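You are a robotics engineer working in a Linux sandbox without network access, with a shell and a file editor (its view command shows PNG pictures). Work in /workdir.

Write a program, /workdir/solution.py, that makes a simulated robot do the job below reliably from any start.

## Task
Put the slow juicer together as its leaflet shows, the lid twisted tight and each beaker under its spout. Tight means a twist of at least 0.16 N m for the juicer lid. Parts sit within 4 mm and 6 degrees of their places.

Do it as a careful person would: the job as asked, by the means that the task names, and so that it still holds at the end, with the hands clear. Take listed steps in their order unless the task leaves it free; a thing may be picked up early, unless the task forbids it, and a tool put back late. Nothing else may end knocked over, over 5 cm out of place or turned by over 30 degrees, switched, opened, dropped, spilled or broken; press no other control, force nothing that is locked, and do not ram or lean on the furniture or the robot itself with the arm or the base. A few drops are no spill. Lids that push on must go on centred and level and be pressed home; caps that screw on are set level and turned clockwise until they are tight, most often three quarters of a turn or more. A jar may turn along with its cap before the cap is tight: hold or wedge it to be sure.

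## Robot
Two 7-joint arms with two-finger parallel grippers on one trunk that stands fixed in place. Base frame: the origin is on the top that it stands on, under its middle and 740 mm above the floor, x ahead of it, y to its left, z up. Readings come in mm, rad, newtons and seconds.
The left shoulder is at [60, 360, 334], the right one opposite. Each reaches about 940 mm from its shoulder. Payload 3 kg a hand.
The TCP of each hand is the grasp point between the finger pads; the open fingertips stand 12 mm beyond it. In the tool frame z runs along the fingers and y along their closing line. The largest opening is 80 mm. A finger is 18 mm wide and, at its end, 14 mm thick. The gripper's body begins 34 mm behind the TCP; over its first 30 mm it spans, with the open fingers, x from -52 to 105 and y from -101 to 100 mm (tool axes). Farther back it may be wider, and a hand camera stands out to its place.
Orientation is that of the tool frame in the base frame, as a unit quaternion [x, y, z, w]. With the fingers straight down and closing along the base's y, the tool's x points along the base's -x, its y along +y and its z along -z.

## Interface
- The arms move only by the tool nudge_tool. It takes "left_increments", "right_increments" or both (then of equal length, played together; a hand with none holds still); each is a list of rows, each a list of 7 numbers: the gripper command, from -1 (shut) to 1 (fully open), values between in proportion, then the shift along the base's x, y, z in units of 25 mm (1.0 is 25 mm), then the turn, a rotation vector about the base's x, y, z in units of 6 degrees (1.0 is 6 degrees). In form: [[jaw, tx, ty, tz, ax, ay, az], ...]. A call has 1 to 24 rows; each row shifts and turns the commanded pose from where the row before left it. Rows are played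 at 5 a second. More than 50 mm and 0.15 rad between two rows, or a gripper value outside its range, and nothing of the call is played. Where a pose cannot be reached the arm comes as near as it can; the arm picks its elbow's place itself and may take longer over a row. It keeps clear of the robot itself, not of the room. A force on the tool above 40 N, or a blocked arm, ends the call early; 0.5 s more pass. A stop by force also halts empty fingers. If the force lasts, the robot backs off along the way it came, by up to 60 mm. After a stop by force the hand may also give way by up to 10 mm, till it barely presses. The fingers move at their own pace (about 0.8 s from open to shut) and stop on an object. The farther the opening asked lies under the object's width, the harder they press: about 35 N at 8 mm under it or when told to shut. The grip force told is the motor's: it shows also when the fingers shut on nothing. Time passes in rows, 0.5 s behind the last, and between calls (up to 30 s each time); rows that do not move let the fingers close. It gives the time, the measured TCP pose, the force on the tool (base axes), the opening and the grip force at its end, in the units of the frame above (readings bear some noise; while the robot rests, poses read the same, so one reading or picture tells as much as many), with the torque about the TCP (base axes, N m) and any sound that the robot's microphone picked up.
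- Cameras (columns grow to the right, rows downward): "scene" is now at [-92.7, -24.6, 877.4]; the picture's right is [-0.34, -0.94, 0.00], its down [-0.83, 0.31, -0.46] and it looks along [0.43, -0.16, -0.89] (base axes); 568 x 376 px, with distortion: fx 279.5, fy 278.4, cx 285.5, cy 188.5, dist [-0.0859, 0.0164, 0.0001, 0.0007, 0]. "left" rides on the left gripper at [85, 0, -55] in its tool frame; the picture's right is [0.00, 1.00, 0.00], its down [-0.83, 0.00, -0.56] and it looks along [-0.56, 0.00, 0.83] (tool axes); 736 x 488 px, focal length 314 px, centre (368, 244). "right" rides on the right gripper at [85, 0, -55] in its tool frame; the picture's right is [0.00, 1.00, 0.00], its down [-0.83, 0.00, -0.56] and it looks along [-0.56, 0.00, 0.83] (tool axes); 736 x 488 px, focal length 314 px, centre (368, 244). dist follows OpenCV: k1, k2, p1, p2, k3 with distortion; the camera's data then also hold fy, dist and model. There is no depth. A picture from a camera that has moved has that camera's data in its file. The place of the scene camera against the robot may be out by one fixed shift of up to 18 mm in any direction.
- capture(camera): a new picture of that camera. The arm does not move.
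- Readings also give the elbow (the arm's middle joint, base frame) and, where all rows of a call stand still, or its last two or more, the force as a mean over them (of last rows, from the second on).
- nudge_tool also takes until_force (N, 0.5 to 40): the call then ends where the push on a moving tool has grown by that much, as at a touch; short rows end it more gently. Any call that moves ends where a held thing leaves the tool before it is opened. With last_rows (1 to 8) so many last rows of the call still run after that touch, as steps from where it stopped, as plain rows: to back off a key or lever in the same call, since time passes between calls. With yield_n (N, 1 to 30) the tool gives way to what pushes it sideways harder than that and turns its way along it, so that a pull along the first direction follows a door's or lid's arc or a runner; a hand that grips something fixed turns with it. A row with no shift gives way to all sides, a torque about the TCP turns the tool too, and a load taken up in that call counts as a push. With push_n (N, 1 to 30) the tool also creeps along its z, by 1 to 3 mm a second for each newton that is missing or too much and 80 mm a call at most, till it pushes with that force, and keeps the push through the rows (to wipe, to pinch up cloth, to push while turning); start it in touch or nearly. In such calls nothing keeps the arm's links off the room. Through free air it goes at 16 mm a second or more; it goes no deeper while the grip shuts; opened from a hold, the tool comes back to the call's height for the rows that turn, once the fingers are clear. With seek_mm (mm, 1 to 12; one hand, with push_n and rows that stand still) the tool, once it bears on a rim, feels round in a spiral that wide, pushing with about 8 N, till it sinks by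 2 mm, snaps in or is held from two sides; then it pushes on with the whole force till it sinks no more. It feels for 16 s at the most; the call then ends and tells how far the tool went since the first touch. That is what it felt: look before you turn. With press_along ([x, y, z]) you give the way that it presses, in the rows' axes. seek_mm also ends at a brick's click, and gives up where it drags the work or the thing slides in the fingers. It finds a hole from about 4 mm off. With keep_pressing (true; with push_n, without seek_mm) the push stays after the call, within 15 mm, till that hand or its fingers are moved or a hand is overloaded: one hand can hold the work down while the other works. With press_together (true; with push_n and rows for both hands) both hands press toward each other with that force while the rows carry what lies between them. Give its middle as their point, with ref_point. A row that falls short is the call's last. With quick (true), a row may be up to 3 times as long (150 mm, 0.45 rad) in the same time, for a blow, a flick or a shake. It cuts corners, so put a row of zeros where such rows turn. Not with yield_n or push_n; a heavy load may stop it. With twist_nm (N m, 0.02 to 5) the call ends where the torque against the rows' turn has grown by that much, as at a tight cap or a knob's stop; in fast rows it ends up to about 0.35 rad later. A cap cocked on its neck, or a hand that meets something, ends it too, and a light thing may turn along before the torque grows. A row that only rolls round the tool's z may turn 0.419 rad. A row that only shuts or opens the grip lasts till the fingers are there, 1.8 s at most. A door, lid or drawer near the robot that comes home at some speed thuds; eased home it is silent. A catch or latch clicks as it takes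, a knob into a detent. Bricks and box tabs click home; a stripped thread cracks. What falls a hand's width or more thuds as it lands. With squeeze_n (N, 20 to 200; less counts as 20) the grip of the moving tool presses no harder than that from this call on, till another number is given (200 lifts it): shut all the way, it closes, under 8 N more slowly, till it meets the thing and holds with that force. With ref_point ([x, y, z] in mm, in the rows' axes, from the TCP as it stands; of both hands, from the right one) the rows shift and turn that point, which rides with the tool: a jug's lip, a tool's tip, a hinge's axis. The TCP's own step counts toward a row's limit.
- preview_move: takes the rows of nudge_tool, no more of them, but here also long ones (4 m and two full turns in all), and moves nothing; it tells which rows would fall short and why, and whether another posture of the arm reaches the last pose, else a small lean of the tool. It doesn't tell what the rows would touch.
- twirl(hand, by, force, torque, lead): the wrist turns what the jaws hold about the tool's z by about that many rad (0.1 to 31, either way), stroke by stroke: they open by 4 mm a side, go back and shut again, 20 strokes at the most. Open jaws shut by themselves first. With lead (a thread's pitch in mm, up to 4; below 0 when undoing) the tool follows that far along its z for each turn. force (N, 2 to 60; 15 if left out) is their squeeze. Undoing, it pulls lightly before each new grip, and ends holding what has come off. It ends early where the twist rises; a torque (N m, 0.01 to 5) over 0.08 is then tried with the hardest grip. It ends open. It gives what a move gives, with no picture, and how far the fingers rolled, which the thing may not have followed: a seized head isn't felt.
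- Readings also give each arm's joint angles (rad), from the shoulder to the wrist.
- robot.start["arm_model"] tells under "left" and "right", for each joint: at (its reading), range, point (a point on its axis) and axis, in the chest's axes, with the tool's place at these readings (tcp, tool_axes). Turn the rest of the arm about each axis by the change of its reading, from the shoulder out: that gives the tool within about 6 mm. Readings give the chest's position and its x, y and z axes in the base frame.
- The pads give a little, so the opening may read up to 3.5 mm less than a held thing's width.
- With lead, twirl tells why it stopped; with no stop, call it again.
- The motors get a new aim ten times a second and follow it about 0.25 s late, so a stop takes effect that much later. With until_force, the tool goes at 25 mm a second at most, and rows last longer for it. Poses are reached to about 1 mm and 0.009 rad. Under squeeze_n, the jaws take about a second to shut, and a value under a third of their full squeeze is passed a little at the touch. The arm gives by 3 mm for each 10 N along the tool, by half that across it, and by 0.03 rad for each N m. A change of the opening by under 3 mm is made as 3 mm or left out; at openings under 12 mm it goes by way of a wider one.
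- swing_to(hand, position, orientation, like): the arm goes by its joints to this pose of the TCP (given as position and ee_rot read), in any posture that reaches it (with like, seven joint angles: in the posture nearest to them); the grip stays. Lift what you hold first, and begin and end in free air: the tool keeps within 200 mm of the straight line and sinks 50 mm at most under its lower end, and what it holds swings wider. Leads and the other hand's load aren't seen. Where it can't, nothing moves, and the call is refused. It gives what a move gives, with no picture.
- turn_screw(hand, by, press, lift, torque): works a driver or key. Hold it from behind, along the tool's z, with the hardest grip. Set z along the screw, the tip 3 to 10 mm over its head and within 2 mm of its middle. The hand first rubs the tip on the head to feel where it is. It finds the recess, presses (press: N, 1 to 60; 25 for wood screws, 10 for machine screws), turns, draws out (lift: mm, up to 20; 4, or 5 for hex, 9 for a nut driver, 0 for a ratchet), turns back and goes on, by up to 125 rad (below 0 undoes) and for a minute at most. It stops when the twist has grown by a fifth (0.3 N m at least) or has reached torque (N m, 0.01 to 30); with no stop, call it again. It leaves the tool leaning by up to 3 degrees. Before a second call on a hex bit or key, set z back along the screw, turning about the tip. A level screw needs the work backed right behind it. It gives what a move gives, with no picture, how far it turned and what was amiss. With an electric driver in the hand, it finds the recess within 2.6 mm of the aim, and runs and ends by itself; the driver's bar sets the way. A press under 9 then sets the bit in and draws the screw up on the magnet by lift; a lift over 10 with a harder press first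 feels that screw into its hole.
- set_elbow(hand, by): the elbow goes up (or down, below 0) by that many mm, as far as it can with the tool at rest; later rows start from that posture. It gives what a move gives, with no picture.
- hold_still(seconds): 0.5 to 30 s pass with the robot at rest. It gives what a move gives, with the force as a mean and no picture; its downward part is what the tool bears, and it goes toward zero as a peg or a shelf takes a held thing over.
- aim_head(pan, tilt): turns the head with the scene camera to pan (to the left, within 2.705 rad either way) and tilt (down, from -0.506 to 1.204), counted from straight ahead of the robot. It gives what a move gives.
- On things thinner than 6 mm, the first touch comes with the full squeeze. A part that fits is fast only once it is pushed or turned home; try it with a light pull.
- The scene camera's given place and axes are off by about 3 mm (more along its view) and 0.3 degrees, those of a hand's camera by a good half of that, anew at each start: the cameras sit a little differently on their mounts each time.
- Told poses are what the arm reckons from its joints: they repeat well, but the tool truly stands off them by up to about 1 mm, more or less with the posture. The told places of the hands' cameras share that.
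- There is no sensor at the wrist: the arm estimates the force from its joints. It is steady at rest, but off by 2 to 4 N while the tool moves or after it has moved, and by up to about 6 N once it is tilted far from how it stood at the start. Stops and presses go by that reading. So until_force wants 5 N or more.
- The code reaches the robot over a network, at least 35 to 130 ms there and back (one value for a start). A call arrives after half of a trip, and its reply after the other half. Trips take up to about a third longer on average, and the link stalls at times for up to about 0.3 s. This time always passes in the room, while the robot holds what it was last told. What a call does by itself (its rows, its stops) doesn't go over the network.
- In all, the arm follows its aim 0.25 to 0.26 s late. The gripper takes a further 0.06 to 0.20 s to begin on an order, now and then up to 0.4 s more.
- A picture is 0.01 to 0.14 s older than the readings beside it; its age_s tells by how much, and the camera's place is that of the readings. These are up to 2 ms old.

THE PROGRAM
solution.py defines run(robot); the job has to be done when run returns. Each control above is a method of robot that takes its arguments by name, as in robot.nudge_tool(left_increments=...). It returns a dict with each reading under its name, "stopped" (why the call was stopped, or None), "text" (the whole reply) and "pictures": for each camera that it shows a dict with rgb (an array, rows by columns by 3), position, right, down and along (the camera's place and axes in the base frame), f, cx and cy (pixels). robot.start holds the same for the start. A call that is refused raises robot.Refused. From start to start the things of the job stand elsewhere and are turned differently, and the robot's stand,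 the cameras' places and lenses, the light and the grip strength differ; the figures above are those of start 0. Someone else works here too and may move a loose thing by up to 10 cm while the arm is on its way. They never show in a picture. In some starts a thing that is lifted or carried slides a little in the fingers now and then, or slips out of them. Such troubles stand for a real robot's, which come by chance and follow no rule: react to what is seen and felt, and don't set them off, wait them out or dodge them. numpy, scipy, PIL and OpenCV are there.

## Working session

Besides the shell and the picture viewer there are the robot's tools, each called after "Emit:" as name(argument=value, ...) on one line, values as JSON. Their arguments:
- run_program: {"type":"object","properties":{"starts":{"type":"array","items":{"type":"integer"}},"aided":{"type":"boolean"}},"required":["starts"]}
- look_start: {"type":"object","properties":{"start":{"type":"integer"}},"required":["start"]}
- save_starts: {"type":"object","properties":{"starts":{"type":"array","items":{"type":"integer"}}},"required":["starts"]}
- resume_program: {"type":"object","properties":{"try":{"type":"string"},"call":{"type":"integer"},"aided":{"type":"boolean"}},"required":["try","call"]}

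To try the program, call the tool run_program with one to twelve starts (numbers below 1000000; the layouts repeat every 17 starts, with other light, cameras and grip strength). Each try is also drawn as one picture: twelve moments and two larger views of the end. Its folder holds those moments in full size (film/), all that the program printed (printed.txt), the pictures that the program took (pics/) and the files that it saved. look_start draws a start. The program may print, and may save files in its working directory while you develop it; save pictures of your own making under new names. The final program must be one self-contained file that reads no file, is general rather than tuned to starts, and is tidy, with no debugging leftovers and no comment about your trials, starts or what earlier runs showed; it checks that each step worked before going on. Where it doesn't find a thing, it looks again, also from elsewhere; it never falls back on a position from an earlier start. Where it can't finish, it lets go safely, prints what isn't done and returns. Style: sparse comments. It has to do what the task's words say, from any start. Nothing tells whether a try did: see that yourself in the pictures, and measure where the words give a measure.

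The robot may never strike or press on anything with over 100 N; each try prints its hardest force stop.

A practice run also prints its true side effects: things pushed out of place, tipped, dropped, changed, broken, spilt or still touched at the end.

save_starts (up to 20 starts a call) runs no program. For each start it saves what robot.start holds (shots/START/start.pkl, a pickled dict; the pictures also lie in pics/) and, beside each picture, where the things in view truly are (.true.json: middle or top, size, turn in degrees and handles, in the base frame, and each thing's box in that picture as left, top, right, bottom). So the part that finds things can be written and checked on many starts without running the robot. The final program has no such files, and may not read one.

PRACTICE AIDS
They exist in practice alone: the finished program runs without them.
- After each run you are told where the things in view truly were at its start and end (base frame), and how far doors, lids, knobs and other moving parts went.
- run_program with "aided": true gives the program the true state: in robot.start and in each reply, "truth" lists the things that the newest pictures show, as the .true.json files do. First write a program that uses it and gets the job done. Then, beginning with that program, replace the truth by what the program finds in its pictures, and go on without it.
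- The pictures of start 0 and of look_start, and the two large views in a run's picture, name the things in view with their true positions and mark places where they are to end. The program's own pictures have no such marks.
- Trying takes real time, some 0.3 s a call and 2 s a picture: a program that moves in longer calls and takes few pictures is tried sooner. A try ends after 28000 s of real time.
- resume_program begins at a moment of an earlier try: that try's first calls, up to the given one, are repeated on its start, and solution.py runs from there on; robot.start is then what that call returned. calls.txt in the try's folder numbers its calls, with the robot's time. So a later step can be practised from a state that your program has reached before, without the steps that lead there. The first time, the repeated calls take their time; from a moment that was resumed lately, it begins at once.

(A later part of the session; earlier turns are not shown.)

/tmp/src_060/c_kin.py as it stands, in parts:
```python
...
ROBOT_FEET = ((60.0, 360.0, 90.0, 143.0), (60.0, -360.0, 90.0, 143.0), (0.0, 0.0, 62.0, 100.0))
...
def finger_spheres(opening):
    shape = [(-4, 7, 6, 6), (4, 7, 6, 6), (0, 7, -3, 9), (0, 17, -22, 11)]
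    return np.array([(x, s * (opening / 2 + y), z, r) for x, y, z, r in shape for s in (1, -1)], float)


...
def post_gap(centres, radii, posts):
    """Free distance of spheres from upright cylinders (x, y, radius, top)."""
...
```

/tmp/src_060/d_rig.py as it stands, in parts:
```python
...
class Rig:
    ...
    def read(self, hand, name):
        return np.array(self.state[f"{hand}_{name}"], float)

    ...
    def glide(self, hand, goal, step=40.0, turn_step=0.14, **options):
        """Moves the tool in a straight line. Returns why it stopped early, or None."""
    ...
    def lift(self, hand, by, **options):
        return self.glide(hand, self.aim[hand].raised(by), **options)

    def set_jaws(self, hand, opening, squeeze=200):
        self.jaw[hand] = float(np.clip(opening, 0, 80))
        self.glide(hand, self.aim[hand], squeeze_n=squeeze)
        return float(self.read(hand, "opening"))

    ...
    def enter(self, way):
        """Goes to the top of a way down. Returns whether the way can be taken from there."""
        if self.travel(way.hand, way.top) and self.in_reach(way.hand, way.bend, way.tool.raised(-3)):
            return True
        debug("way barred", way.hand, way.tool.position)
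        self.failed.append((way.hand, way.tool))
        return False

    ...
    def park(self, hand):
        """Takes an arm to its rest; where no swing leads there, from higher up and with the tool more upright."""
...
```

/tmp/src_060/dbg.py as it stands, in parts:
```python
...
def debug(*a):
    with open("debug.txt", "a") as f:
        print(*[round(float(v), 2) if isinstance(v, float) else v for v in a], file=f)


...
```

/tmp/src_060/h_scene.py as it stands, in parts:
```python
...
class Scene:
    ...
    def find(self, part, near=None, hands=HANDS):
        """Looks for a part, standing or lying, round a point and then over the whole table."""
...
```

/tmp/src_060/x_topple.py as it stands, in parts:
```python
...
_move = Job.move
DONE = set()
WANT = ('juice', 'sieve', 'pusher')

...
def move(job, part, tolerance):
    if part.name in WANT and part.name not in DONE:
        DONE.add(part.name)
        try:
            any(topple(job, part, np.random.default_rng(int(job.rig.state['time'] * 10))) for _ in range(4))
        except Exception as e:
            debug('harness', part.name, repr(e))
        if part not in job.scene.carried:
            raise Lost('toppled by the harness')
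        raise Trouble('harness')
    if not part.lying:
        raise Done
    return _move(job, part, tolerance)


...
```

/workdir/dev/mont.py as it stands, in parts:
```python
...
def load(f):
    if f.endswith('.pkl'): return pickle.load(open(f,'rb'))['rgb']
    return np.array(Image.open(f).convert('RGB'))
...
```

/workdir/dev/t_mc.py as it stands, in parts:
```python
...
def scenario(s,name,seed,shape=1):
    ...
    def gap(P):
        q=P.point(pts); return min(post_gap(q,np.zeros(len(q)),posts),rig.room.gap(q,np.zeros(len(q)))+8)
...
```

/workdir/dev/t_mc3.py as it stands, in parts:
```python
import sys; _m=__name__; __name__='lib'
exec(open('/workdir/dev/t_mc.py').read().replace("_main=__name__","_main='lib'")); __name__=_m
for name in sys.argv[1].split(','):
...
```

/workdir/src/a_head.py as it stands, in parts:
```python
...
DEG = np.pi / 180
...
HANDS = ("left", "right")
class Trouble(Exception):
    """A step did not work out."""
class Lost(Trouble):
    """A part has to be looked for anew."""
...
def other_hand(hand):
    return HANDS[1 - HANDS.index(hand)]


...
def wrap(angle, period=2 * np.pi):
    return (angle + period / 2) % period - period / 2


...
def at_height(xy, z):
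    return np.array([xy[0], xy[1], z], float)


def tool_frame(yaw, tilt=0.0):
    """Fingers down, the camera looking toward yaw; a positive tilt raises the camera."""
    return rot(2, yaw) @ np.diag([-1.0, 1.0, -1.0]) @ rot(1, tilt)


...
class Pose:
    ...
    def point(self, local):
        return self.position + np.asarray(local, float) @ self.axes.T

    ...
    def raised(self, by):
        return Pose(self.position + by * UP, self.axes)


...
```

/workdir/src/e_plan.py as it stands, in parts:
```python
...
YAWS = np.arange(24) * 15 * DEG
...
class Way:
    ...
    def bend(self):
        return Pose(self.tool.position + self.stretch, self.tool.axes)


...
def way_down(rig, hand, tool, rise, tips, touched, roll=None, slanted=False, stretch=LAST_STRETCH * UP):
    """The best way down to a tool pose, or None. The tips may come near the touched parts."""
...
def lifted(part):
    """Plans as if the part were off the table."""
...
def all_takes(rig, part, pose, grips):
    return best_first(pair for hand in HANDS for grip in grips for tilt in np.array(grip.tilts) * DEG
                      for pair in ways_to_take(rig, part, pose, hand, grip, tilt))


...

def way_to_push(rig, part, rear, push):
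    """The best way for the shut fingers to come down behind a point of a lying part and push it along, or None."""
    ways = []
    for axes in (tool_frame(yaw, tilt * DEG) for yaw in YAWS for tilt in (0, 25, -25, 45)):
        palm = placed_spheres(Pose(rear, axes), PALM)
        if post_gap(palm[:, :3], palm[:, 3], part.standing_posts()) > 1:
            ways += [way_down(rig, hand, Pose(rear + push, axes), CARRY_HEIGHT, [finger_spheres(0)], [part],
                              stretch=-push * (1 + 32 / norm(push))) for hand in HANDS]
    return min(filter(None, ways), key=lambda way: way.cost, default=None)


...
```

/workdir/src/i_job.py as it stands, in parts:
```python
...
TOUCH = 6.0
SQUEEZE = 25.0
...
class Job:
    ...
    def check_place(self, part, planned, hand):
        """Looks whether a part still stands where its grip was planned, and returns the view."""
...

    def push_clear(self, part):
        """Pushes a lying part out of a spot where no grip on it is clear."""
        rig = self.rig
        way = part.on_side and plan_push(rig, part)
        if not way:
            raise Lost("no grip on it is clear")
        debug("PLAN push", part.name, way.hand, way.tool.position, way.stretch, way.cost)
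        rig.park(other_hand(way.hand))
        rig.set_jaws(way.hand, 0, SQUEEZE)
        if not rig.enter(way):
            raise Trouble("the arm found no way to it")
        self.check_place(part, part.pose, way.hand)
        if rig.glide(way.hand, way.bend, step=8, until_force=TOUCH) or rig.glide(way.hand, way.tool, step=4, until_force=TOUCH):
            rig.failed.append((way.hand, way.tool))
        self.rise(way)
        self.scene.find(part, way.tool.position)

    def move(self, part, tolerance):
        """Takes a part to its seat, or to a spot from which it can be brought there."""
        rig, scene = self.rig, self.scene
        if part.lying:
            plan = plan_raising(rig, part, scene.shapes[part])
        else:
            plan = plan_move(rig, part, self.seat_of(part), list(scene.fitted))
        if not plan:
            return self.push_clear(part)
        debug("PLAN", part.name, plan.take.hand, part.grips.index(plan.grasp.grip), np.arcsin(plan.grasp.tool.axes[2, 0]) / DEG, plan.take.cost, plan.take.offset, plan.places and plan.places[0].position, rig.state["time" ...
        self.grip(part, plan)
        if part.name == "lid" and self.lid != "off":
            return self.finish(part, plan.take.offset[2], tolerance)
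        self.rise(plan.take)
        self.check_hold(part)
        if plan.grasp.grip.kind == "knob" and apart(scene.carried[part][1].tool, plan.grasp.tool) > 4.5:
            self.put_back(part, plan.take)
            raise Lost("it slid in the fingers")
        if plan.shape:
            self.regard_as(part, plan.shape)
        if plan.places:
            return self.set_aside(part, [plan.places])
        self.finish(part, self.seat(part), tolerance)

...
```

```bash
cd /workdir && cat src/h_scene.py
```

```text
# ---------------------------------------------------------------- keeping track of the things

# Places of the right hand's camera, with the hand's turn and lean in degrees; mirrored for the left.
SURVEY = (((390, -330, 500), 0, 32), ((470, -330, 450), 80, 22), ((440, -330, 430), 165, 15), ((290, -30, 470), 50, 28))
SURE = 0.38
LOOSE = (3, 3, 3, 0.04, 0.04, 0.2)
NEARLY_LEVEL = (3, 3, 1.5, 0.003, 0.003, 0.2)
STEADY = (0.5, 0.5, 0.01, 1e-4, 1e-4, 0.01)


def viewpoint(point, yaw, tilt, distance):
    """The tool pose whose camera has the point a little above the picture's middle, clear of the fingers."""
    axes = tool_frame(yaw, tilt)
    return Pose(point - axes @ CAMERA.point(distance * np.array([0, -0.24, 0.97])), axes)


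def halfway(a, b):
    return upright((a.position + b.position) / 2, a.yaw + wrap(b.yaw - a.yaw) / 2)


def levelled(part, pose):
    middle = part.height / 2 * UP
    return upright(pose.point(middle) - middle, pose.yaw * bool(part.period))


class Scene:
    """Where the parts are, as the hands' cameras show."""

    def __init__(self, rig, parts):
        self.rig, self.parts, self.base = rig, parts, parts["base"]
        self.lenses = {hand: Lens() for hand in HANDS}
        self.fitted = {self.base: upright((0, 0, 0))}
        self.carried = {}
        self.shapes = {part: [replace(part), *(toppled(part, *how) for how in part.fallen)] for part in parts.values()}

    def look(self, hand):
        rig, other = self.rig, other_hand(hand)
        reply = rig.robot.capture(camera=hand)
        note_picture(reply, rig, hand)
        own = arm_spheres(hand, rig.joints(hand))[:np.sum(LINKS[:, 0] < 5)]
        spheres = np.vstack([MAST, own, arm_spheres(other, rig.joints(other))])
        return View(reply["pictures"][hand], self.lenses[hand], rig.read(hand, "opening"), spheres)

    def looks_round(self, point, distance, hands=HANDS):
        """Views of a point from one side after another."""
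        for hand in sorted(hands, key=lambda hand: abs(norm((point - SHOULDER * MIRROR[hand])[:2]) - 450)):
            for yaw in np.array([0, 100, 200, 280, 50, 150]) * DEG * MIRROR[hand][1]:
                for tilt in (10 * DEG, -10 * DEG, 30 * DEG):
                    tool = viewpoint(point, yaw, tilt, distance)
                    if len(postures(hand, tool)):
                        self.rig.park(other_hand(hand))
                        if self.rig.reach(hand, tool):
                            yield self.look(hand)
                            break

    def loose(self):
        return [part for part in self.parts.values() if part not in self.fitted and part.pose]

    def juicer(self):
        return joined(self.base, self.fitted)

    def model(self, part):
        return self.juicer() if part is self.base else part

    def in_hand(self):
        return [replace(opaque(part), pose=self.rig.pose(hand) @ grasp.tool.inverse)
                for part, (hand, grasp) in self.carried.items()]

    def around(self, part):
        """What else stands on the table or is held."""
        standing = self.loose() + ([self.juicer()] if self.base.pose else [])
        return [other for other in standing + self.in_hand() if other.name != part.name]

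    def put(self, part, pose):
        self.parts[part.name].pose = pose
        for member, place in self.fitted.items() if part.name == "base" else ():
            member.pose = pose @ place

    def bounds(self, point=None, reach=0):
        room = self.rig.room
        low, high = np.array([-45, room.side]), np.array([room.front, room.edge])
        return (low, high) if point is None else (np.maximum(low, point[:2] - reach), np.minimum(high, point[:2] + reach))

    def survey(self):
        """Finds the room's bounds and the parts, and learns how the cameras sit."""
        rig, views = self.rig, []
        for hand in sorted(HANDS, key=lambda hand: -rig.pose(hand).position[2]):
            rig.park(hand)
        for hand in HANDS:
            own = [self.look(hand)]
            for spot, yaw, tilt in SURVEY:
                axes = tool_frame(yaw * DEG * MIRROR[hand][1], tilt * DEG)
                if rig.reach(hand, Pose(spot * MIRROR[hand] - axes @ CAMERA.position, axes)):
                    own.append(self.look(hand))
            rig.park(hand)
            learn_wood(own)
            views += own
        measure_room(views, rig.room)
        found = identify(views, self.parts.values(), rig.room, *self.bounds(), [])
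        for part, pose in found.items():
            part.pose = pose
        for part, pose in zip(found, fit(views, list(found), list(found.values()), others=found, lenses=list(self.lenses.values()))):
            part.pose = pose
            note("survey", part, pose)
        for part in self.parts.values():
            if not part.pose:
                self.find(part)
        for hand in HANDS:
            self.calibrate(hand)

    def calibrate(self, hand):
        """Refines a camera's place, and the base's, with close views from several sides."""
        base, lens, views = self.base, self.lenses[hand], []
        height = max(part.seat[2] + part.height for part in self.fitted) - 54
        for view in islice(self.looks_round(base.pose.point(height * UP), 270, [hand]), 4):
            before = base.pose
            if self.spot(base, view):
                views = views * int(apart(before, base.pose) < 6) + [view]
        if len(views) > 2:
            lens.doubt = lens.doubt * 0.6
            model, others = self.juicer(), self.around(base)
            self.put(base, fit(views, [model], [best_turn(views, model, base.pose, others)], others=others, lenses=[lens])[0])
            note("calibrated", base, base.pose, len(views), lens.error * (1, 1, 1, 57.3, 57.3, 57.3))

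    def base_stays(self, view):
        """Whether a view agrees with the base's known pose, which it then refines."""
        model, others, known = self.juicer(), self.around(self.base), self.base.pose
        if agreement([view], model, known, others=others)[1] < 0.2:
            debug("base hardly shows")
            return True
        pose, = fit([view], [model], [known], STEADY, others, reaches=(3, 2, 2, 1.5))
        stays = apart(pose, known) < 3 and presence(view, model, pose, others) > 0.27
        if stays and apart(pose, known) < 2:
            self.put(self.base, halfway(known, pose))
        note("stays", self.base, self.base.pose, presence(view, model, pose, others), apart(pose, known), stays)
        return stays

    def follow_base(self, hand):
        """Measures the base anew. Returns whether it is where it was."""
        before = self.base.pose
        if not self.spot(self.base, self.look(hand)):
            self.find(self.base, before.position, [hand])
        self.calibrate(hand)
        return apart(before, self.base.pose) < 3 and abs(wrap(before.yaw - self.base.pose.yaw)) < 2 * DEG

    def search(self, views, part, low, high):
        """The pose of a part on the table between low and high, away from all else that is known, or None."""
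        model, others = self.model(part), self.around(part)
        members = self.fitted if part is self.base else [part]
        known = [other for other in self.parts.values() if other.pose and other not in members] + self.in_hand()
        standing = [other for other in others if other.pose.position[2] < 20]
        hiding = [bulk(other) for other in known]
        if part.on_side:
            pose = on_its_side(views, part, self.rig.room, low, high, hiding)
        else:
            pose = identify(views, [model], self.rig.room, low, high, standing, hiding).get(model)
        return pose if pose and not belied(views, model, pose, others) else None

    def spot(self, part, view, reach=135):
        """Updates a standing part's pose from a view. Returns whether it shows there or within reach."""
        if part.pose.position[2] > 3:
            pose = self.see_on_juicer(part, part.pose, view)
            part.pose = levelled(part, pose) if pose else part.pose
            return pose is not None
        model, others = self.model(part), self.around(part)
        pose, _ = best_shift([view], model, part.pose, 7, others)
        score = presence(view, model, pose, others)
        if score < SURE:
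            moved = self.search([view], part, *self.bounds(part.pose.position, reach))
            if moved and presence(view, model, moved, others) > score + 0.1:
                pose, score = moved, presence(view, model, moved, others)
                debug("MOVED", part.name, part.pose.position, pose.position, score)
        if score > 0.27:
            pose = pose if part is self.base else best_turn([view], model, pose, others, 22 * DEG)
            self.put(part, fit([view], [model], [pose], others=others)[0])
        note("spot", part, part.pose, score)
        return score > 0.27

    def stands(self, part, view, blind=True):
        """Whether a view shows a part at its known pose; blind, if it shows too little of that place to tell."""
        others = self.around(part)
        if part in self.fitted:
            others = [other for other in self.fitted if other is not part]
        if agreement([view], part, part.pose, others=others)[1] < 0.25:
            return blind
        pose, _ = best_shift([view], part, part.pose, 2.5, others)
        note("stands", part, pose, presence(view, part, pose, others))
        return presence(view, part, pose, others) > 0.25

    def review(self, view, but):
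        """Follows other things in plain view that have been moved."""
        for part in self.loose() + [self.base]:
            model, others = self.model(part), self.around(part)
            if part not in but and agreement([view], model, part.pose, others=others)[1] > 0.7:
                if presence(view, model, best_shift([view], model, part.pose, 7, others)[0], others) < 0.2:
                    self.spot(part, view)

    def pick_out(self, views, part, point):
        """Gives a part the shape and pose on the table that fit the views best. Returns whether any does."""
        offers, others = [], self.around(part)
        for shape in reversed(self.shapes[part]):
            part.assume(shape)
            pose = None if part.lying and not part.grips else self.search(views, part, *self.bounds(point, 300))
            if pose:
                pose, = fit(views, [self.model(part)], [pose], others=others)
                offers.append((agreement(views, self.model(part), pose, others=others)[0][0], shape, pose))
                debug("offer", part.name, shape.lying and shape.lying.lean / DEG, pose.position, pose.yaw / DEG, offers[-1][0])
        score, shape, pose = max(offers, key=lambda offer: offer[0], default=(0, None, None))
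        if score > 0.25:
            part.assume(shape)
            self.put(part, pose)
        return score > 0.25

    def find(self, part, near=None, hands=HANDS):
        """Looks for a part, standing or lying, round a point and then over the whole table."""
        low, high = self.bounds()
        points = [] if near is None else [at_height(near, 30)]
        points += [np.array([x, y, 30]) for x in (110, 560, 330) for y in np.linspace(low[1] + 150, high[1] - 130, 4)]
        for point in points:
            views = []
            for view in islice(self.looks_round(point, 400, hands), 3):
                views.append(view)
                if len(views) > 1 and self.pick_out(views, part, point):
                    note("found", part, part.pose, bool(part.lying))
                    self.review(view, [part])
                    return
        raise Failure(f"the {part.name} is nowhere to be seen")

    def see_hold(self, part, view):
        """Measures how a carried part sits in the fingers. Returns whether it shows there."""
        hand, grasp = self.carried[part]
        tool = self.rig.pose(hand)
        expected = tool @ grasp.tool.inverse
        model = part
        if grasp.grip.kind == "soft":
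            model = squashed(part, grasp.tool.axes[:, 1], self.rig.read(hand, "opening") / grasp.grip.width)
        across, closing = tool.axes[:, 0] * (1, 1, 0), tool.axes[:, 1]
        best, score = None, 0.14
        for reach, swing in ((6, 15), (14, 45)):
            shifts = np.array([a * across + c * closing - down * UP
                               for a in range(-reach, reach + 1) for c in (-1, 0, 1) for down in range(-2, 16)])
            turns = [angle * DEG * closing for angle in range(-swing, swing + 1, 3)]
            pose = best_near([view], model, expected, shifts, turns, tool.position, bias=6 / reach)
            pose, = fit([view], [model], [pose], LOOSE, reaches=(8, 6, 4, 3, 2, 2))
            if np.arccos(min(pose.axes[:, 2] @ expected.axes[:, 2], 1)) < 1.3 * DEG:
                middle = part.height / 2 * UP
                level = Pose(pose.point(middle) - expected.axes @ middle, expected.axes)
                pose, = fit([view], [model], [level], NEARLY_LEVEL)
            match = agreement([view], model, pose)[0][0]
            note("hold", part, pose, match, pose.position - expected.position)
            if match > score + 0.08:
                best, score = pose, match
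            if score > 0.3:
                break
        if best:
            self.carried[part] = hand, Grasp(grasp.grip, best.inverse @ tool)
            self.rig.load[hand] = placed_spheres(tool.inverse @ best, part_spheres(part))
        return best is not None

    def see_on_juicer(self, part, expected, view, least=0.33):
        """The pose of a part that lies about where expected, maybe cocked, or None."""
        others, middle = self.around(part), expected.point(part.height / 2 * UP)
        shifts = np.array([(x, y, z) for x in range(-6, 7) for y in range(-6, 7) for z in range(-4, 18, 2)], float)
        cocked = [lean * DEG * rot(2, angle * DEG)[0] for lean in (7, 14) for angle in range(0, 360, 45)]
        for turns in ([np.zeros(3)], cocked):
            pose = best_near([view], part, expected, shifts, turns, middle, others)
            pose, = fit([view], [part], [best_turn([view], part, pose, others, 22 * DEG)], LOOSE, others)
            if pose.lean < 1.5 * DEG and abs(pose.position[2] - expected.position[2]) < 2:
                pose, = fit([view], [part], [upright(at_height(pose.position, expected.position[2]), pose.yaw)], others=others)
            score = agreement([view], part, pose, others=others)[0][0]
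            note("seated", part, pose, score)
            if score > least:
                return pose
        return None
```

```bash
cd /workdir && cat dev/t_mc.py && export OMP_NUM_THREADS=1 && time python dev/t_mc2.py juice,pulp,sieve,auger,pusher
```

```text
import sys; sys.argv=['x']+sys.argv[1:]; _a=sys.argv; _main=__name__; __name__='lib'
exec(open('/workdir/dev/t_plan.py').read()); __name__=_main
np.set_printoptions(precision=0,suppress=True,linewidth=200)
def scenario(s,name,seed,shape=1):
    rig,parts=setup(s); base=parts['base']; part=parts[name]; R_=np.random.default_rng(seed*1000+s)
    for n,p in list(parts.items())[1:]:
        if n==name: break
        p.pose=base.pose@upright(p.seat)
    a,b=part.pose.position,base.pose.point(part.seat); part.pose=None
    part.shapes=[replace(part)]+[toppled(part,*h) for h in part.fallen]; sh=part.shapes; part.assume(sh[shape]); part.shapes=sh
    posts=rig.posts(parts.values())+list(ROBOT_FEET)
    body=[(r,h) for bd in juicer_parts()[name].bodies if bd.centred for r,h in bd.section if r>0]
    pts=part.lying.point(np.vstack([circle(r,h,8)[:,:3] for r,h in body]))
    def gap(P):
        q=P.point(pts); return min(post_gap(q,np.zeros(len(q)),posts),rig.room.gap(q,np.zeros(len(q)))+8)
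    while True:
        P=upright((a+R_.random()*(b-a)+R_.normal(0,60,3))*(1,1,0),R_.random()*7)
        if gap(P)>0 and P.position[0]>0: break
    for k in range(int(R_.exponential(30))):
        Q=P@upright((0,2,0))
        if gap(Q)<0 or Q.position[0]<0: break
        P=Q
    part.pose=P; return rig,parts,part,gap(P)
if __name__=='__main__':
    for name in _a[1].split(','):
        shape=-1 if name[-1]=='!' else 1; name=name.rstrip('!')
        res=[]; t=time.time()
        for s in range(17):
            for seed in range(int(_a[2])):
                rig,parts,part,g=scenario(s,name,seed,shape); pl=plan_raising(rig,part,part.shapes)
                res.append('-' if not pl else 'm' if not pl.shape else str(part.shapes.index(pl.shape)))
        print(name,''.join(res),res.count('-'),'/',len(res),'%.1fs each'%((time.time()-t)/len(res)),flush=True)
real	1m23.286s
user	1m16.390s
sys	0m6.869s
```

View /tmp/show.png

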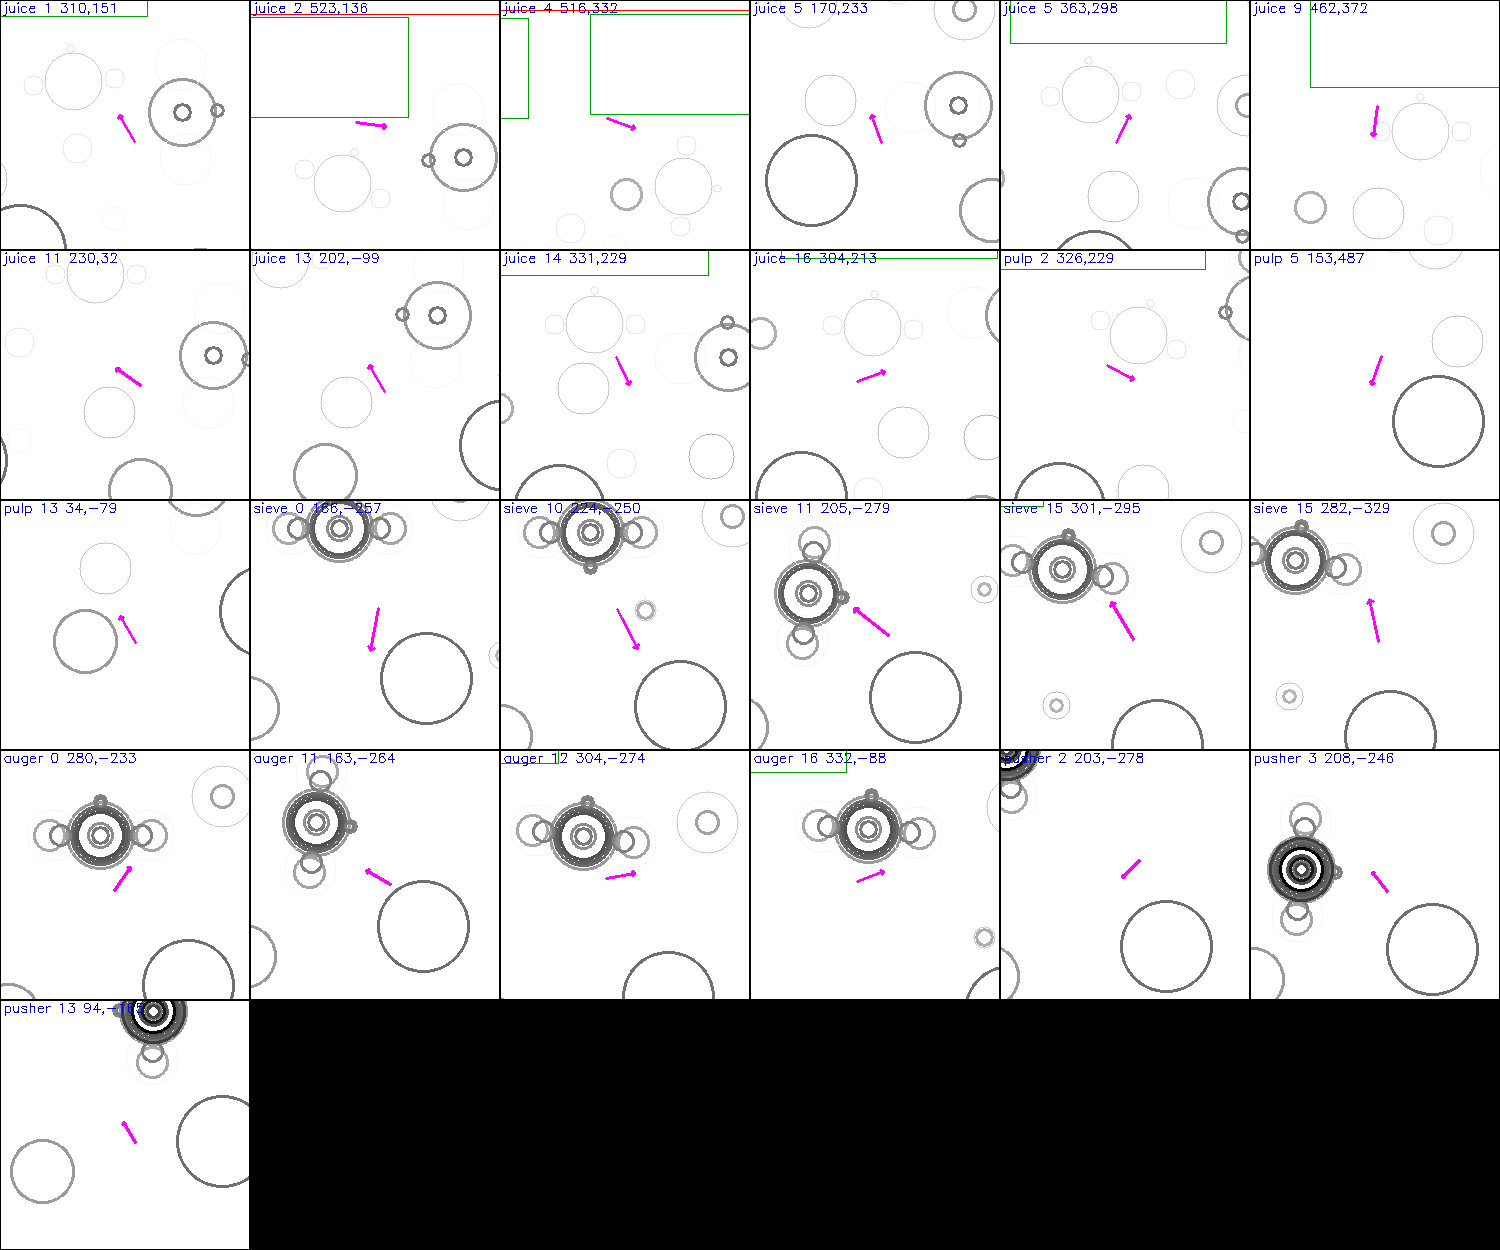

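```bash
cd /workdir && export OMP_NUM_THREADS=1 && cat > dev/t_mc4.py <<'EOF'
import sys; _m=__name__; __name__='lib'
exec(open('/workdir/dev/t_mc.py').read().replace("_main=__name__","_main='lib'")); __name__=_m
import pickle,os
if not os.path.exists('/tmp/nogrip.pkl'):
    C=[]
    for name in 'juice,pulp,sieve,auger,pusher'.split(','):
        for s in range(17):
            for seed in range(3):
                rig,parts,part,g=scenario(s,name,seed,1)
                if not all_takes(rig,part,part.pose,part.grips): C.append((s,name,seed))
    pickle.dump(C,open('/tmp/nogrip.pkl','wb'))
CASES=pickle.load(open('/tmp/nogrip.pkl','rb'))
if __name__=='__main__':
  for s,name,seed in CASES:
    rig,parts,part,g=scenario(s,name,seed,1)
    pose, half = part.pose, abs(part.lying.position[0]); out=[]
    for end in (half,-half):
        with lifted(part):
            posts = [*rig.posts(rig.parts), *ROBOT_FEET]
            r=[]
            for length in (40,80):
                push=np.sign(end)*length*pose.axes[:,0]
                path, none = pose.point((end, 0, 5)) + np.outer((0.3, 0.6, 1), push), np.zeros(3)
                r.append((int(min(post_gap(path, none, posts), rig.room.gap(path, none))), len(all_takes(rig,part,Pose(pose.position+push,pose.axes),part.grips))))
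        w=way_to_push(rig, part, pose.point((-end, 0, part.height - 26)), push/2)
        out.append((r, w and round(w.cost,1)))
    print(name,s,seed,part.pose.position[:2],out,flush=True)
EOF
time python dev/t_mc4.py
```

```text
juice 1 1 [310. 151.] [([(6, 0), (-13, 0)], np.float64(4.6)), ([(29, 0), (16, 0)], None)]
juice 2 0 [523. 136.] [([(15, 0), (11, 0)], np.float64(3.0)), ([(3, 0), (0, 0)], None)]
juice 4 1 [516. 332.] [([(31, 2), (-6, 0)], None), ([(-1, 0), (-1, 0)], np.float64(2.8))]
juice 5 0 [170. 233.] [([(11, 0), (11, 0)], None), ([(45, 0), (53, 0)], None)]
juice 5 1 [363. 298.] [([(0, 0), (0, 1)], np.float64(2.9)), ([(20, 6), (-6, 12)], None)]
juice 6 2 [ 578. -174.] [([(49, 0), (45, 0)], np.float64(4.7)), ([(10, 2), (8, 10)], None)]
juice 9 1 [462. 372.] [([(20, 7), (11, 13)], None), ([(-2, 0), (-34, 4)], None)]
juice 11 0 [230.  32.] [([(50, 28), (58, 44)], np.float64(2.9)), ([(31, 0), (18, 0)], np.float64(1.6))]
juice 11 2 [205. -49.] [([(30, 0), (32, 2)], None), ([(36, 0), (36, 0)], None)]
juice 12 2 [546. 298.] [([(9, 4), (15, 16)], None), ([(41, 0), (29, 0)], None)]
juice 13 0 [202. -99.] [([(49, 16), (58, 38)], np.float64(3.0)), ([(31, 0), (36, 3)], np.float64(2.7))]
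juice 14 1 [331. 229.] [([(53, 20), (60, 36)], None), ([(-17, 0), (-45, 0)], np.float64(1.2))]
juice 14 2 [484.  38.] [([(42, 0), (50, 18)], None), ([(29, 4), (25, 6)], None)]
juice 16 1 [304. 213.] [([(32, 0), (36, 8)], np.float64(1.4)), ([(61, 9), (70, 16)], np.float64(1.7))]
pulp 2 0 [326. 229.] [([(47, 35), (55, 58)], np.float64(3.2)), ([(31, 0), (37, 7)], np.float64(1.7))]
pulp 5 0 [153. 487.] [([(61, 0), (62, 0)], np.float64(2.2)), ([(85, 3), (79, 4)], np.float64(4.9))]
pulp 5 2 [111. 240.] [([(30, 0), (23, 0)], None), ([(32, 0), (34, 0)], None)]
pulp 6 2 [ 157. -291.] [([(45, 0), (51, 5)], None), ([(34, 0), (38, 0)], None)]
pulp 9 2 [185. 468.] [([(80, 2), (83, 11)], None), ([(11, 0), (-28, 0)], np.float64(2.1))]
pulp 13 0 [ 34. -79.] [([(-8, 0), (-27, 0)], None), ([(44, 0), (52, 14)], None)]
pulp 15 2 [ 333. -117.] [([(32, 0), (37, 1)], np.float64(3.0)), ([(16, 4), (7, 12)], np.float64(4.2))]
sieve 0 0 [ 166. -257.] [([(31, 0), (30, 0)], None), ([(68, 0), (28, 0)], None)]
sieve 7 2 [ 260. -332.] [([(60, 0), (42, 4)], None), ([(-5, 0), (-18, 2)], None)]
sieve 10 0 [ 224. -250.] [([(34, 0), (-4, 2)], np.float64(4.3)), ([(39, 0), (8, 0)], None)]
sieve 11 0 [ 205. -279.] [([(-1, 0), (-22, 0)], None), ([(11, 0), (-15, 0)], None)]
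sieve 11 2 [ 193. -284.] [([(0, 0), (-23, 0)], None), ([(48, 0), (49, 0)], None)]
sieve 13 2 [ 256. -317.] [([(47, 11), (50, 14)], None), ([(25, 0), (25, 0)], None)]
sieve 15 0 [ 301. -295.] [([(-5, 2), (-5, 0)], np.float64(4.2)), ([(89, 0), (53, 10)], None)]
sieve 15 1 [ 282. -329.] [([(11, 0), (-5, 5)], None), ([(60, 8), (21, 19)], np.float64(3.3))]
auger 0 0 [ 280. -233.] [([(-11, 0), (-19, 0)], None), ([(53, 7), (62, 10)], None)]
auger 4 2 [ 365. -222.] [([(8, 0), (-1, 0)], np.float64(5.4)), ([(27, 5), (34, 16)], None)]
auger 5 2 [520. 236.] [([(-13, 0), (-21, 0)], np.float64(3.5)), ([(14, 4), (16, 17)], None)]
auger 11 0 [ 163. -264.] [([(17, 0), (-17, 0)], None), ([(-19, 0), (-46, 0)], None)]
auger 12 1 [ 304. -274.] [([(15, 3), (20, 6)], None), ([(24, 0), (24, 0)], None)]
auger 15 2 [ 302. -139.] [([(42, 10), (36, 10)], np.float64(1.8)), ([(63, 4), (69, 10)], np.float64(2.1))]
auger 16 1 [332. -88.] [([(5, 0), (-3, 0)], None), ([(46, 11), (54, 25)], None)]
pusher 2 1 [ 203. -278.] [([(69, 0), (70, 2)], np.float64(1.3)), ([(96, 8), (102, 13)], np.float64(2.2))]
pusher 3 0 [ 208. -246.] [([(44, 0), (14, 0)], None), ([(16, 1), (-23, 0)], None)]
pusher 13 0 [  94. -165.] [([(62, 11), (62, 14)], None), ([(67, 8), (59, 6)], np.float64(2.0))]
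real	2m53.247s
user	2m41.692s
sys	0m11.515s
```

```bash
cd /workdir && export OMP_NUM_THREADS=1 && cat > dev/t_mc5.py <<'EOF'
import sys; _m5=__name__; __name__='lib'
exec(open('/workdir/dev/t_mc4.py').read().replace("_m=__name__","_m='lib'")); __name__=_m5
def drag(rig,part,start,push,tilts):
    ways=[]
    for axes in (tool_frame(yaw, tilt * DEG) for yaw in YAWS for tilt in tilts):
        tilt=np.arcsin(axes[2,0]); corner=axes@(-9*np.sign(-tilt),0,12)
        lowc=min((axes@(s*9,0,12) for s in (1,-1)),key=lambda c:c[2]) if abs(tilt)>.01 else axes@(0,0,12)
        ways += [way_down(rig, hand, Pose(start-lowc + push, axes), 110, [finger_spheres(0)], [], stretch=-push) for hand in HANDS]
    return min(filter(None, ways), key=lambda way: way.cost, default=None)
k=int(sys.argv[1])
for s,name,seed in CASES[k::2]:
    rig,parts,part,g=scenario(s,name,seed,1)
    pose, half = part.pose, abs(part.lying.position[0]); out=[]
    top={'juice':56,'pulp':56,'sieve':72,'auger':48,'pusher':38}[name]
    with lifted(part):
      for end in (half,-half):
        posts = [*rig.posts(rig.parts), *ROBOT_FEET]
        r=[]
        for length in (40,80,130):
            push=np.sign(end)*length*pose.axes[:,0]
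            path, none = pose.point((end, 0, 5)) + np.outer((0.3, 0.6, 1), push), np.zeros(3)
            gap=int(min(post_gap(path, none, posts), rig.room.gap(path, none)))
            if gap>10 and all_takes(rig,part,Pose(pose.position+push,pose.axes),part.grips):
                w0=drag(rig,part,pose.point((0,0,top)),push,(0,)); w=w0 or drag(rig,part,pose.point((0,0,top)),push,(20,-20,40))
                r.append((length,gap,'up' if w0 else 'tilt' if w else None))
                if w: break
        out.append(r)
    print(name,s,seed,part.pose.position[:2],out,flush=True)
EOF
(python dev/t_mc5.py 0 > /tmp/o0 2>&1 &  python dev/t_mc5.py 1 > /tmp/o1 2>&1; wait); sort /tmp/o0 /tmp/o1
```

```text
auger 0 0 [ 280. -233.] [[], [(40, 53, None), (80, 62, None), (130, 74, None)]]
auger 11 0 [ 163. -264.] [[], []]
auger 12 1 [ 304. -274.] [[(40, 15, 'tilt')], [(130, 24, None)]]
auger 15 2 [ 302. -139.] [[(40, 42, 'tilt')], [(40, 63, 'up')]]
auger 16 1 [332. -88.] [[], [(40, 46, None), (80, 54, None), (130, 65, None)]]
auger 4 2 [ 365. -222.] [[], [(40, 27, 'up')]]
auger 5 2 [520. 236.] [[], [(40, 14, 'up')]]
juice 1 1 [310. 151.] [[], [(130, 16, 'up')]]
juice 11 0 [230.  32.] [[(40, 50, 'up')], []]
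juice 11 2 [205. -49.] [[(80, 32, 'up')], [(130, 39, 'up')]]
juice 12 2 [546. 298.] [[(80, 15, 'up')], []]
juice 13 0 [202. -99.] [[(40, 49, 'up')], [(80, 36, 'up')]]
juice 14 1 [331. 229.] [[(40, 53, 'up')], []]
juice 14 2 [484.  38.] [[(80, 50, 'tilt')], [(40, 29, 'tilt')]]
juice 16 1 [304. 213.] [[(80, 36, 'up')], [(40, 61, 'up')]]
juice 2 0 [523. 136.] [[], []]
juice 4 1 [516. 332.] [[(40, 31, 'up')], []]
juice 5 0 [170. 233.] [[(130, 11, 'tilt')], []]
juice 5 1 [363. 298.] [[], [(40, 20, 'up')]]
juice 6 2 [ 578. -174.] [[], []]
juice 9 1 [462. 372.] [[(40, 20, 'up')], []]
pulp 13 0 [ 34. -79.] [[], [(80, 52, None), (130, 62, None)]]
pulp 15 2 [ 333. -117.] [[(80, 37, 'up')], [(40, 16, 'up')]]
pulp 2 0 [326. 229.] [[(40, 47, 'up')], [(80, 37, 'up')]]
pulp 5 0 [153. 487.] [[(130, 64, 'tilt')], [(40, 85, 'tilt')]]
pulp 5 2 [111. 240.] [[], []]
pulp 6 2 [ 157. -291.] [[(80, 51, None), (130, 60, None)], []]
pulp 9 2 [185. 468.] [[(40, 80, 'tilt')], []]
pusher 13 0 [  94. -165.] [[(40, 62, 'up')], [(40, 67, 'tilt')]]
pusher 2 1 [ 203. -278.] [[(80, 70, 'tilt')], [(40, 96, 'up')]]
pusher 3 0 [ 208. -246.] [[], [(40, 16, None)]]
sieve 0 0 [ 166. -257.] [[], []]
sieve 10 0 [ 224. -250.] [[], []]
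sieve 11 0 [ 205. -279.] [[], []]
sieve 11 2 [ 193. -284.] [[], [(130, 48, None)]]
sieve 13 2 [ 256. -317.] [[(40, 47, None), (80, 50, None), (130, 56, None)], []]
sieve 15 0 [ 301. -295.] [[], [(80, 53, 'up')]]
sieve 15 1 [ 282. -329.] [[], [(40, 60, 'up')]]
sieve 7 2 [ 260. -332.] [[(80, 42, 'tilt')], []]
```

```bash
cd /workdir && export OMP_NUM_THREADS=1 && cat > /tmp/e.py <<'EOF'
exec(open('/workdir/dev/ed.py').read())
s=open('/workdir/src/e_plan.py').read()
s=s[:s.index('def way_to_push')]+'''def way_to_drag(rig, part, shift):
    """The best way for the shut fingertips to draw a lying part along by its back, or None."""
    *_, radius, top = part.posts[1]
    end = at_height(part.pose.position + shift, 2 * (top - radius))
    for tilts in ((0,), (20, -20, 40, -40)):
        ways = []
        for yaw, tilt, hand in product(YAWS, np.array(tilts) * DEG, HANDS):
            axes = tool_frame(yaw, tilt)
            tool = Pose(end - axes @ (-9 * np.sign(tilt), 0, 12), axes)
            ways.append(way_down(rig, hand, tool, 110, [finger_spheres(0)], [part], stretch=-shift))
        if any(ways):
            return min(filter(None, ways), key=lambda way: way.cost)
    return None


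def plan_drag(rig, part):
    """A way that draws a part which lies in a tight spot lengthwise, if possible to where it can be taken, or None."""
    pose, half, offers = part.pose, abs(part.lying.position[0]), []
    with lifted(part):
        posts = [*rig.posts(rig.parts), *ROBOT_FEET]
        for sign, length in product((1, -1), (40, 80, 130)):
            shift = sign * length * pose.axes[:, 0]
            path, none = pose.point((sign * half, 0, 5)) + np.outer((0.3, 0.6, 1), shift), np.zeros(3)
            room, there = min(post_gap(path, none, posts), rig.room.gap(path, none)), Pose(pose.position + shift, pose.axes)
            if room > 10 and there.position[0] > 20:
                takes = all_takes(rig, part, there, part.grips)
                offers.append(((takes[0][1].cost if takes else 100) - min(room, 40) / 10, shift))
    return next(filter(None, (way_to_drag(rig, part, shift) for _, shift in sorted(offers, key=lambda offer: offer[0]))), None)
'''
open('/workdir/src/e_plan.py','w').write(s)
s=open('/workdir/src/i_job.py').read()
a,b=s.index('    def push_clear'),s.index('    def move(')
s=s[:a]+'''    def drag_clear(self, part):
        """Draws a lying part out of a spot where no grip on it is clear."""
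        rig = self.rig
        way = part.on_side and plan_drag(rig, part)
        if not way:
            raise Lost("no grip on it is clear")
        hand = way.hand
        debug("PLAN drag", part.name, way.hand, way.tool.position, way.stretch, way.cost, np.arcsin(way.tool.axes[2, 0]) / DEG, way.tool.axes[:, 1] @ part.pose.axes[:, 0])
        rig.park(other_hand(hand))
        rig.set_jaws(hand, 0, SQUEEZE)
        if not rig.enter(way):
            raise Trouble("the arm found no way to it")
        self.check_place(part, part.pose, hand)
        rig.failed.append((hand, way.tool))
        stopped = rig.glide(hand, way.bend.raised(20), step=8, until_force=TOUCH)
        if not stopped and rig.glide(hand, way.bend.raised(-10), step=2, until_force=TOUCH):
            debug("touched", rig.pose(hand).position - way.bend.position, rig.read(hand, "force"))
            rig.lift(hand, -1.5)
            debug("pressed", rig.pose(hand).position - way.bend.position, rig.read(hand, "force"))
            debug(rig.glide(hand, Pose(rig.aim[hand].position - way.stretch, way.tool.axes), step=4, until_force=2 * TOUCH))
            debug("dragged", rig.pose(hand).position - way.bend.position, rig.read(hand, "force"))
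        rig.lift(hand, way.offset[2], step=10)
        self.scene.find(part, way.tool.position)

'''+s[b:]
s=s.replace('self.push_clear(part)','self.drag_clear(part)')
open('/workdir/src/i_job.py','w').write(s)
s=open('/workdir/src/x_topple.py').read()
s=s.replace("""    if not part.lying:
        raise Done
""","""    if part.on_side and DRAGS.get(part.name, 0) < 2:
        DRAGS[part.name] = DRAGS.get(part.name, 0) + 1
        before = part.pose
        job.drag_clear(part)
        debug('DRAGGED', part.name, before.position, part.pose.position - before.position, wrap(part.pose.yaw - before.yaw) / DEG)
        return
    raise Done
""").replace("DONE = set()","DONE = set()\nDRAGS = {}").replace("WANT = ('juice', 'sieve', 'pusher')","WANT = ('juice', 'sieve', 'auger', 'pusher')")
open('/workdir/src/x_drag.py','w').write(s)
EOF
python /tmp/e.py && ./b.sh x_drag
```

```text
built
```

Emit:
run_program(starts=[1,2], aided=true)

```text
start 1: the program ran to its end; ended at 773 s after 397 calls; force stops 0; side effects: none; picture: runs/061_start1/film.png
truly, at the start (base frame, mm): juicer base middle [336.0, 35.0, 67.0], turned -177.0 degrees; juice beaker middle [460.0, 499.0, 38.0], turned -50.0 degrees; foam strainer middle [264.0, 245.0, 12.0], turned 75.0 degrees; pulp beaker middle [215.0, 583.0, 40.0], turned -58.0 degrees; shaft seal middle [123.0, 174.0, 5.0], turned -101.0 degrees; pusher middle [385.0, -345.0, 41.0], turned -126.0 degrees; sieve cone middle [256.0, -202.0, 35.0], turned 150.0 degrees; auger middle [292.0, -328.0, 37.0], turned 6.0 degrees; juicing bowl middle [405.0, 254.0, 25.0], turned -85.0 degrees; hopper middle [526.0, -326.0, 18.0], turned -26.0 degrees; juicer lid middle [502.0, -180.0, 46.0], turned -92.0 degrees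; juicer leaflet middle [625.0, 322.0, 133.0], turned -88.0 degrees
truly, at the end (base frame, mm): juicer base middle [336.0, 35.0, 67.0], turned -177.0 degrees; juice beaker middle [351.0, -153.0, 28.0], turned 151.0 degrees; foam strainer middle [264.0, 245.0, 12.0], turned 75.0 degrees; pulp beaker middle [215.0, 583.0, 40.0], turned -58.0 degrees; shaft seal middle [123.0, 174.0, 5.0], turned -101.0 degrees; wiper cage middle [201.0, 439.0, 29.0], turned -106.0 degrees; pusher middle [204.0, -137.0, 22.0], turned -58.0 degrees; sieve cone middle [556.0, 15.0, 39.0], turned 84.0 degrees; auger middle [22.0, -227.0, 26.0], turned -157.0 degrees; juicing bowl middle [405.0, 254.0, 25.0], turned -85.0 degrees; hopper middle [526.0, -326.0, 18.0], turned -26.0 degrees; juicer lid middle [502.0, -180.0, 46.0], turned -92.0 degrees
juice: toppled by the harness
sieve: toppled by the harness
auger: toppled by the harness
auger: no grip on it is clear
auger: no grip on it is clear
pusher: toppled by the harness

start 2: the program ran to its end; ended at 992 s after 490 calls; force stops 0; side effects: pressed on wallx- with the arm or base; picture: runs/061_start2/film.png
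truly, at the start (base frame, mm): juicer base middle [459.0, -40.0, 67.0], turned 6.0 degrees; juice beaker middle [415.0, 419.0, 38.0], turned -35.0 degrees; foam strainer middle [373.0, 517.0, 12.0], turned -100.0 degrees; pulp beaker middle [263.0, 415.0, 40.0], turned 73.0 degrees; shaft seal middle [233.0, -9.0, 5.0], turned -20.0 degrees; wiper cage middle [95.0, 192.0, 29.0], turned 27.0 degrees; pusher middle [336.0, -419.0, 41.0], turned 116.0 degrees; sieve cone middle [229.0, -293.0, 35.0], turned -88.0 degrees; auger middle [185.0, -159.0, 37.0], turned 167.0 degrees; juicing bowl middle [413.0, 199.0, 25.0], turned -111.0 degrees; hopper middle [458.0, -464.0, 18.0], turned -12.0 degrees; juicer lid middle [517.0, -274.0, 46.0], turned 125.0 degrees; juicer leaflet middle [636.0, 285.0, 133.0], turned -90.0 degrees
truly, at the end (base frame, mm): juicer base middle [459.0, -40.0, 67.0], turned 6.0 degrees; juice beaker middle [238.0, 130.0, 29.0], turned -145.0 degrees; foam strainer middle [373.0, 517.0, 12.0], turned -100.0 degrees; pulp beaker middle [263.0, 415.0, 40.0], turned 73.0 degrees; shaft seal middle [233.0, -9.0, 5.0], turned -20.0 degrees; wiper cage middle [95.0, 192.0, 29.0], turned 27.0 degrees; pusher middle [632.0, -178.0, 23.0], turned 86.0 degrees; sieve cone middle [351.0, -354.0, 39.0], turned -155.0 degrees; auger middle [227.0, -205.0, 25.0], turned 127.0 degrees; juicing bowl middle [413.0, 199.0, 25.0], turned -111.0 degrees; hopper middle [458.0, -464.0, 18.0], turned -12.0 degrees; juicer lid middle [517.0, -274.0, 46.0], turned 125.0 degrees
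juice: toppled by the harness
sieve: toppled by the harness
auger: toppled by the harness
pusher: toppled by the harness
```

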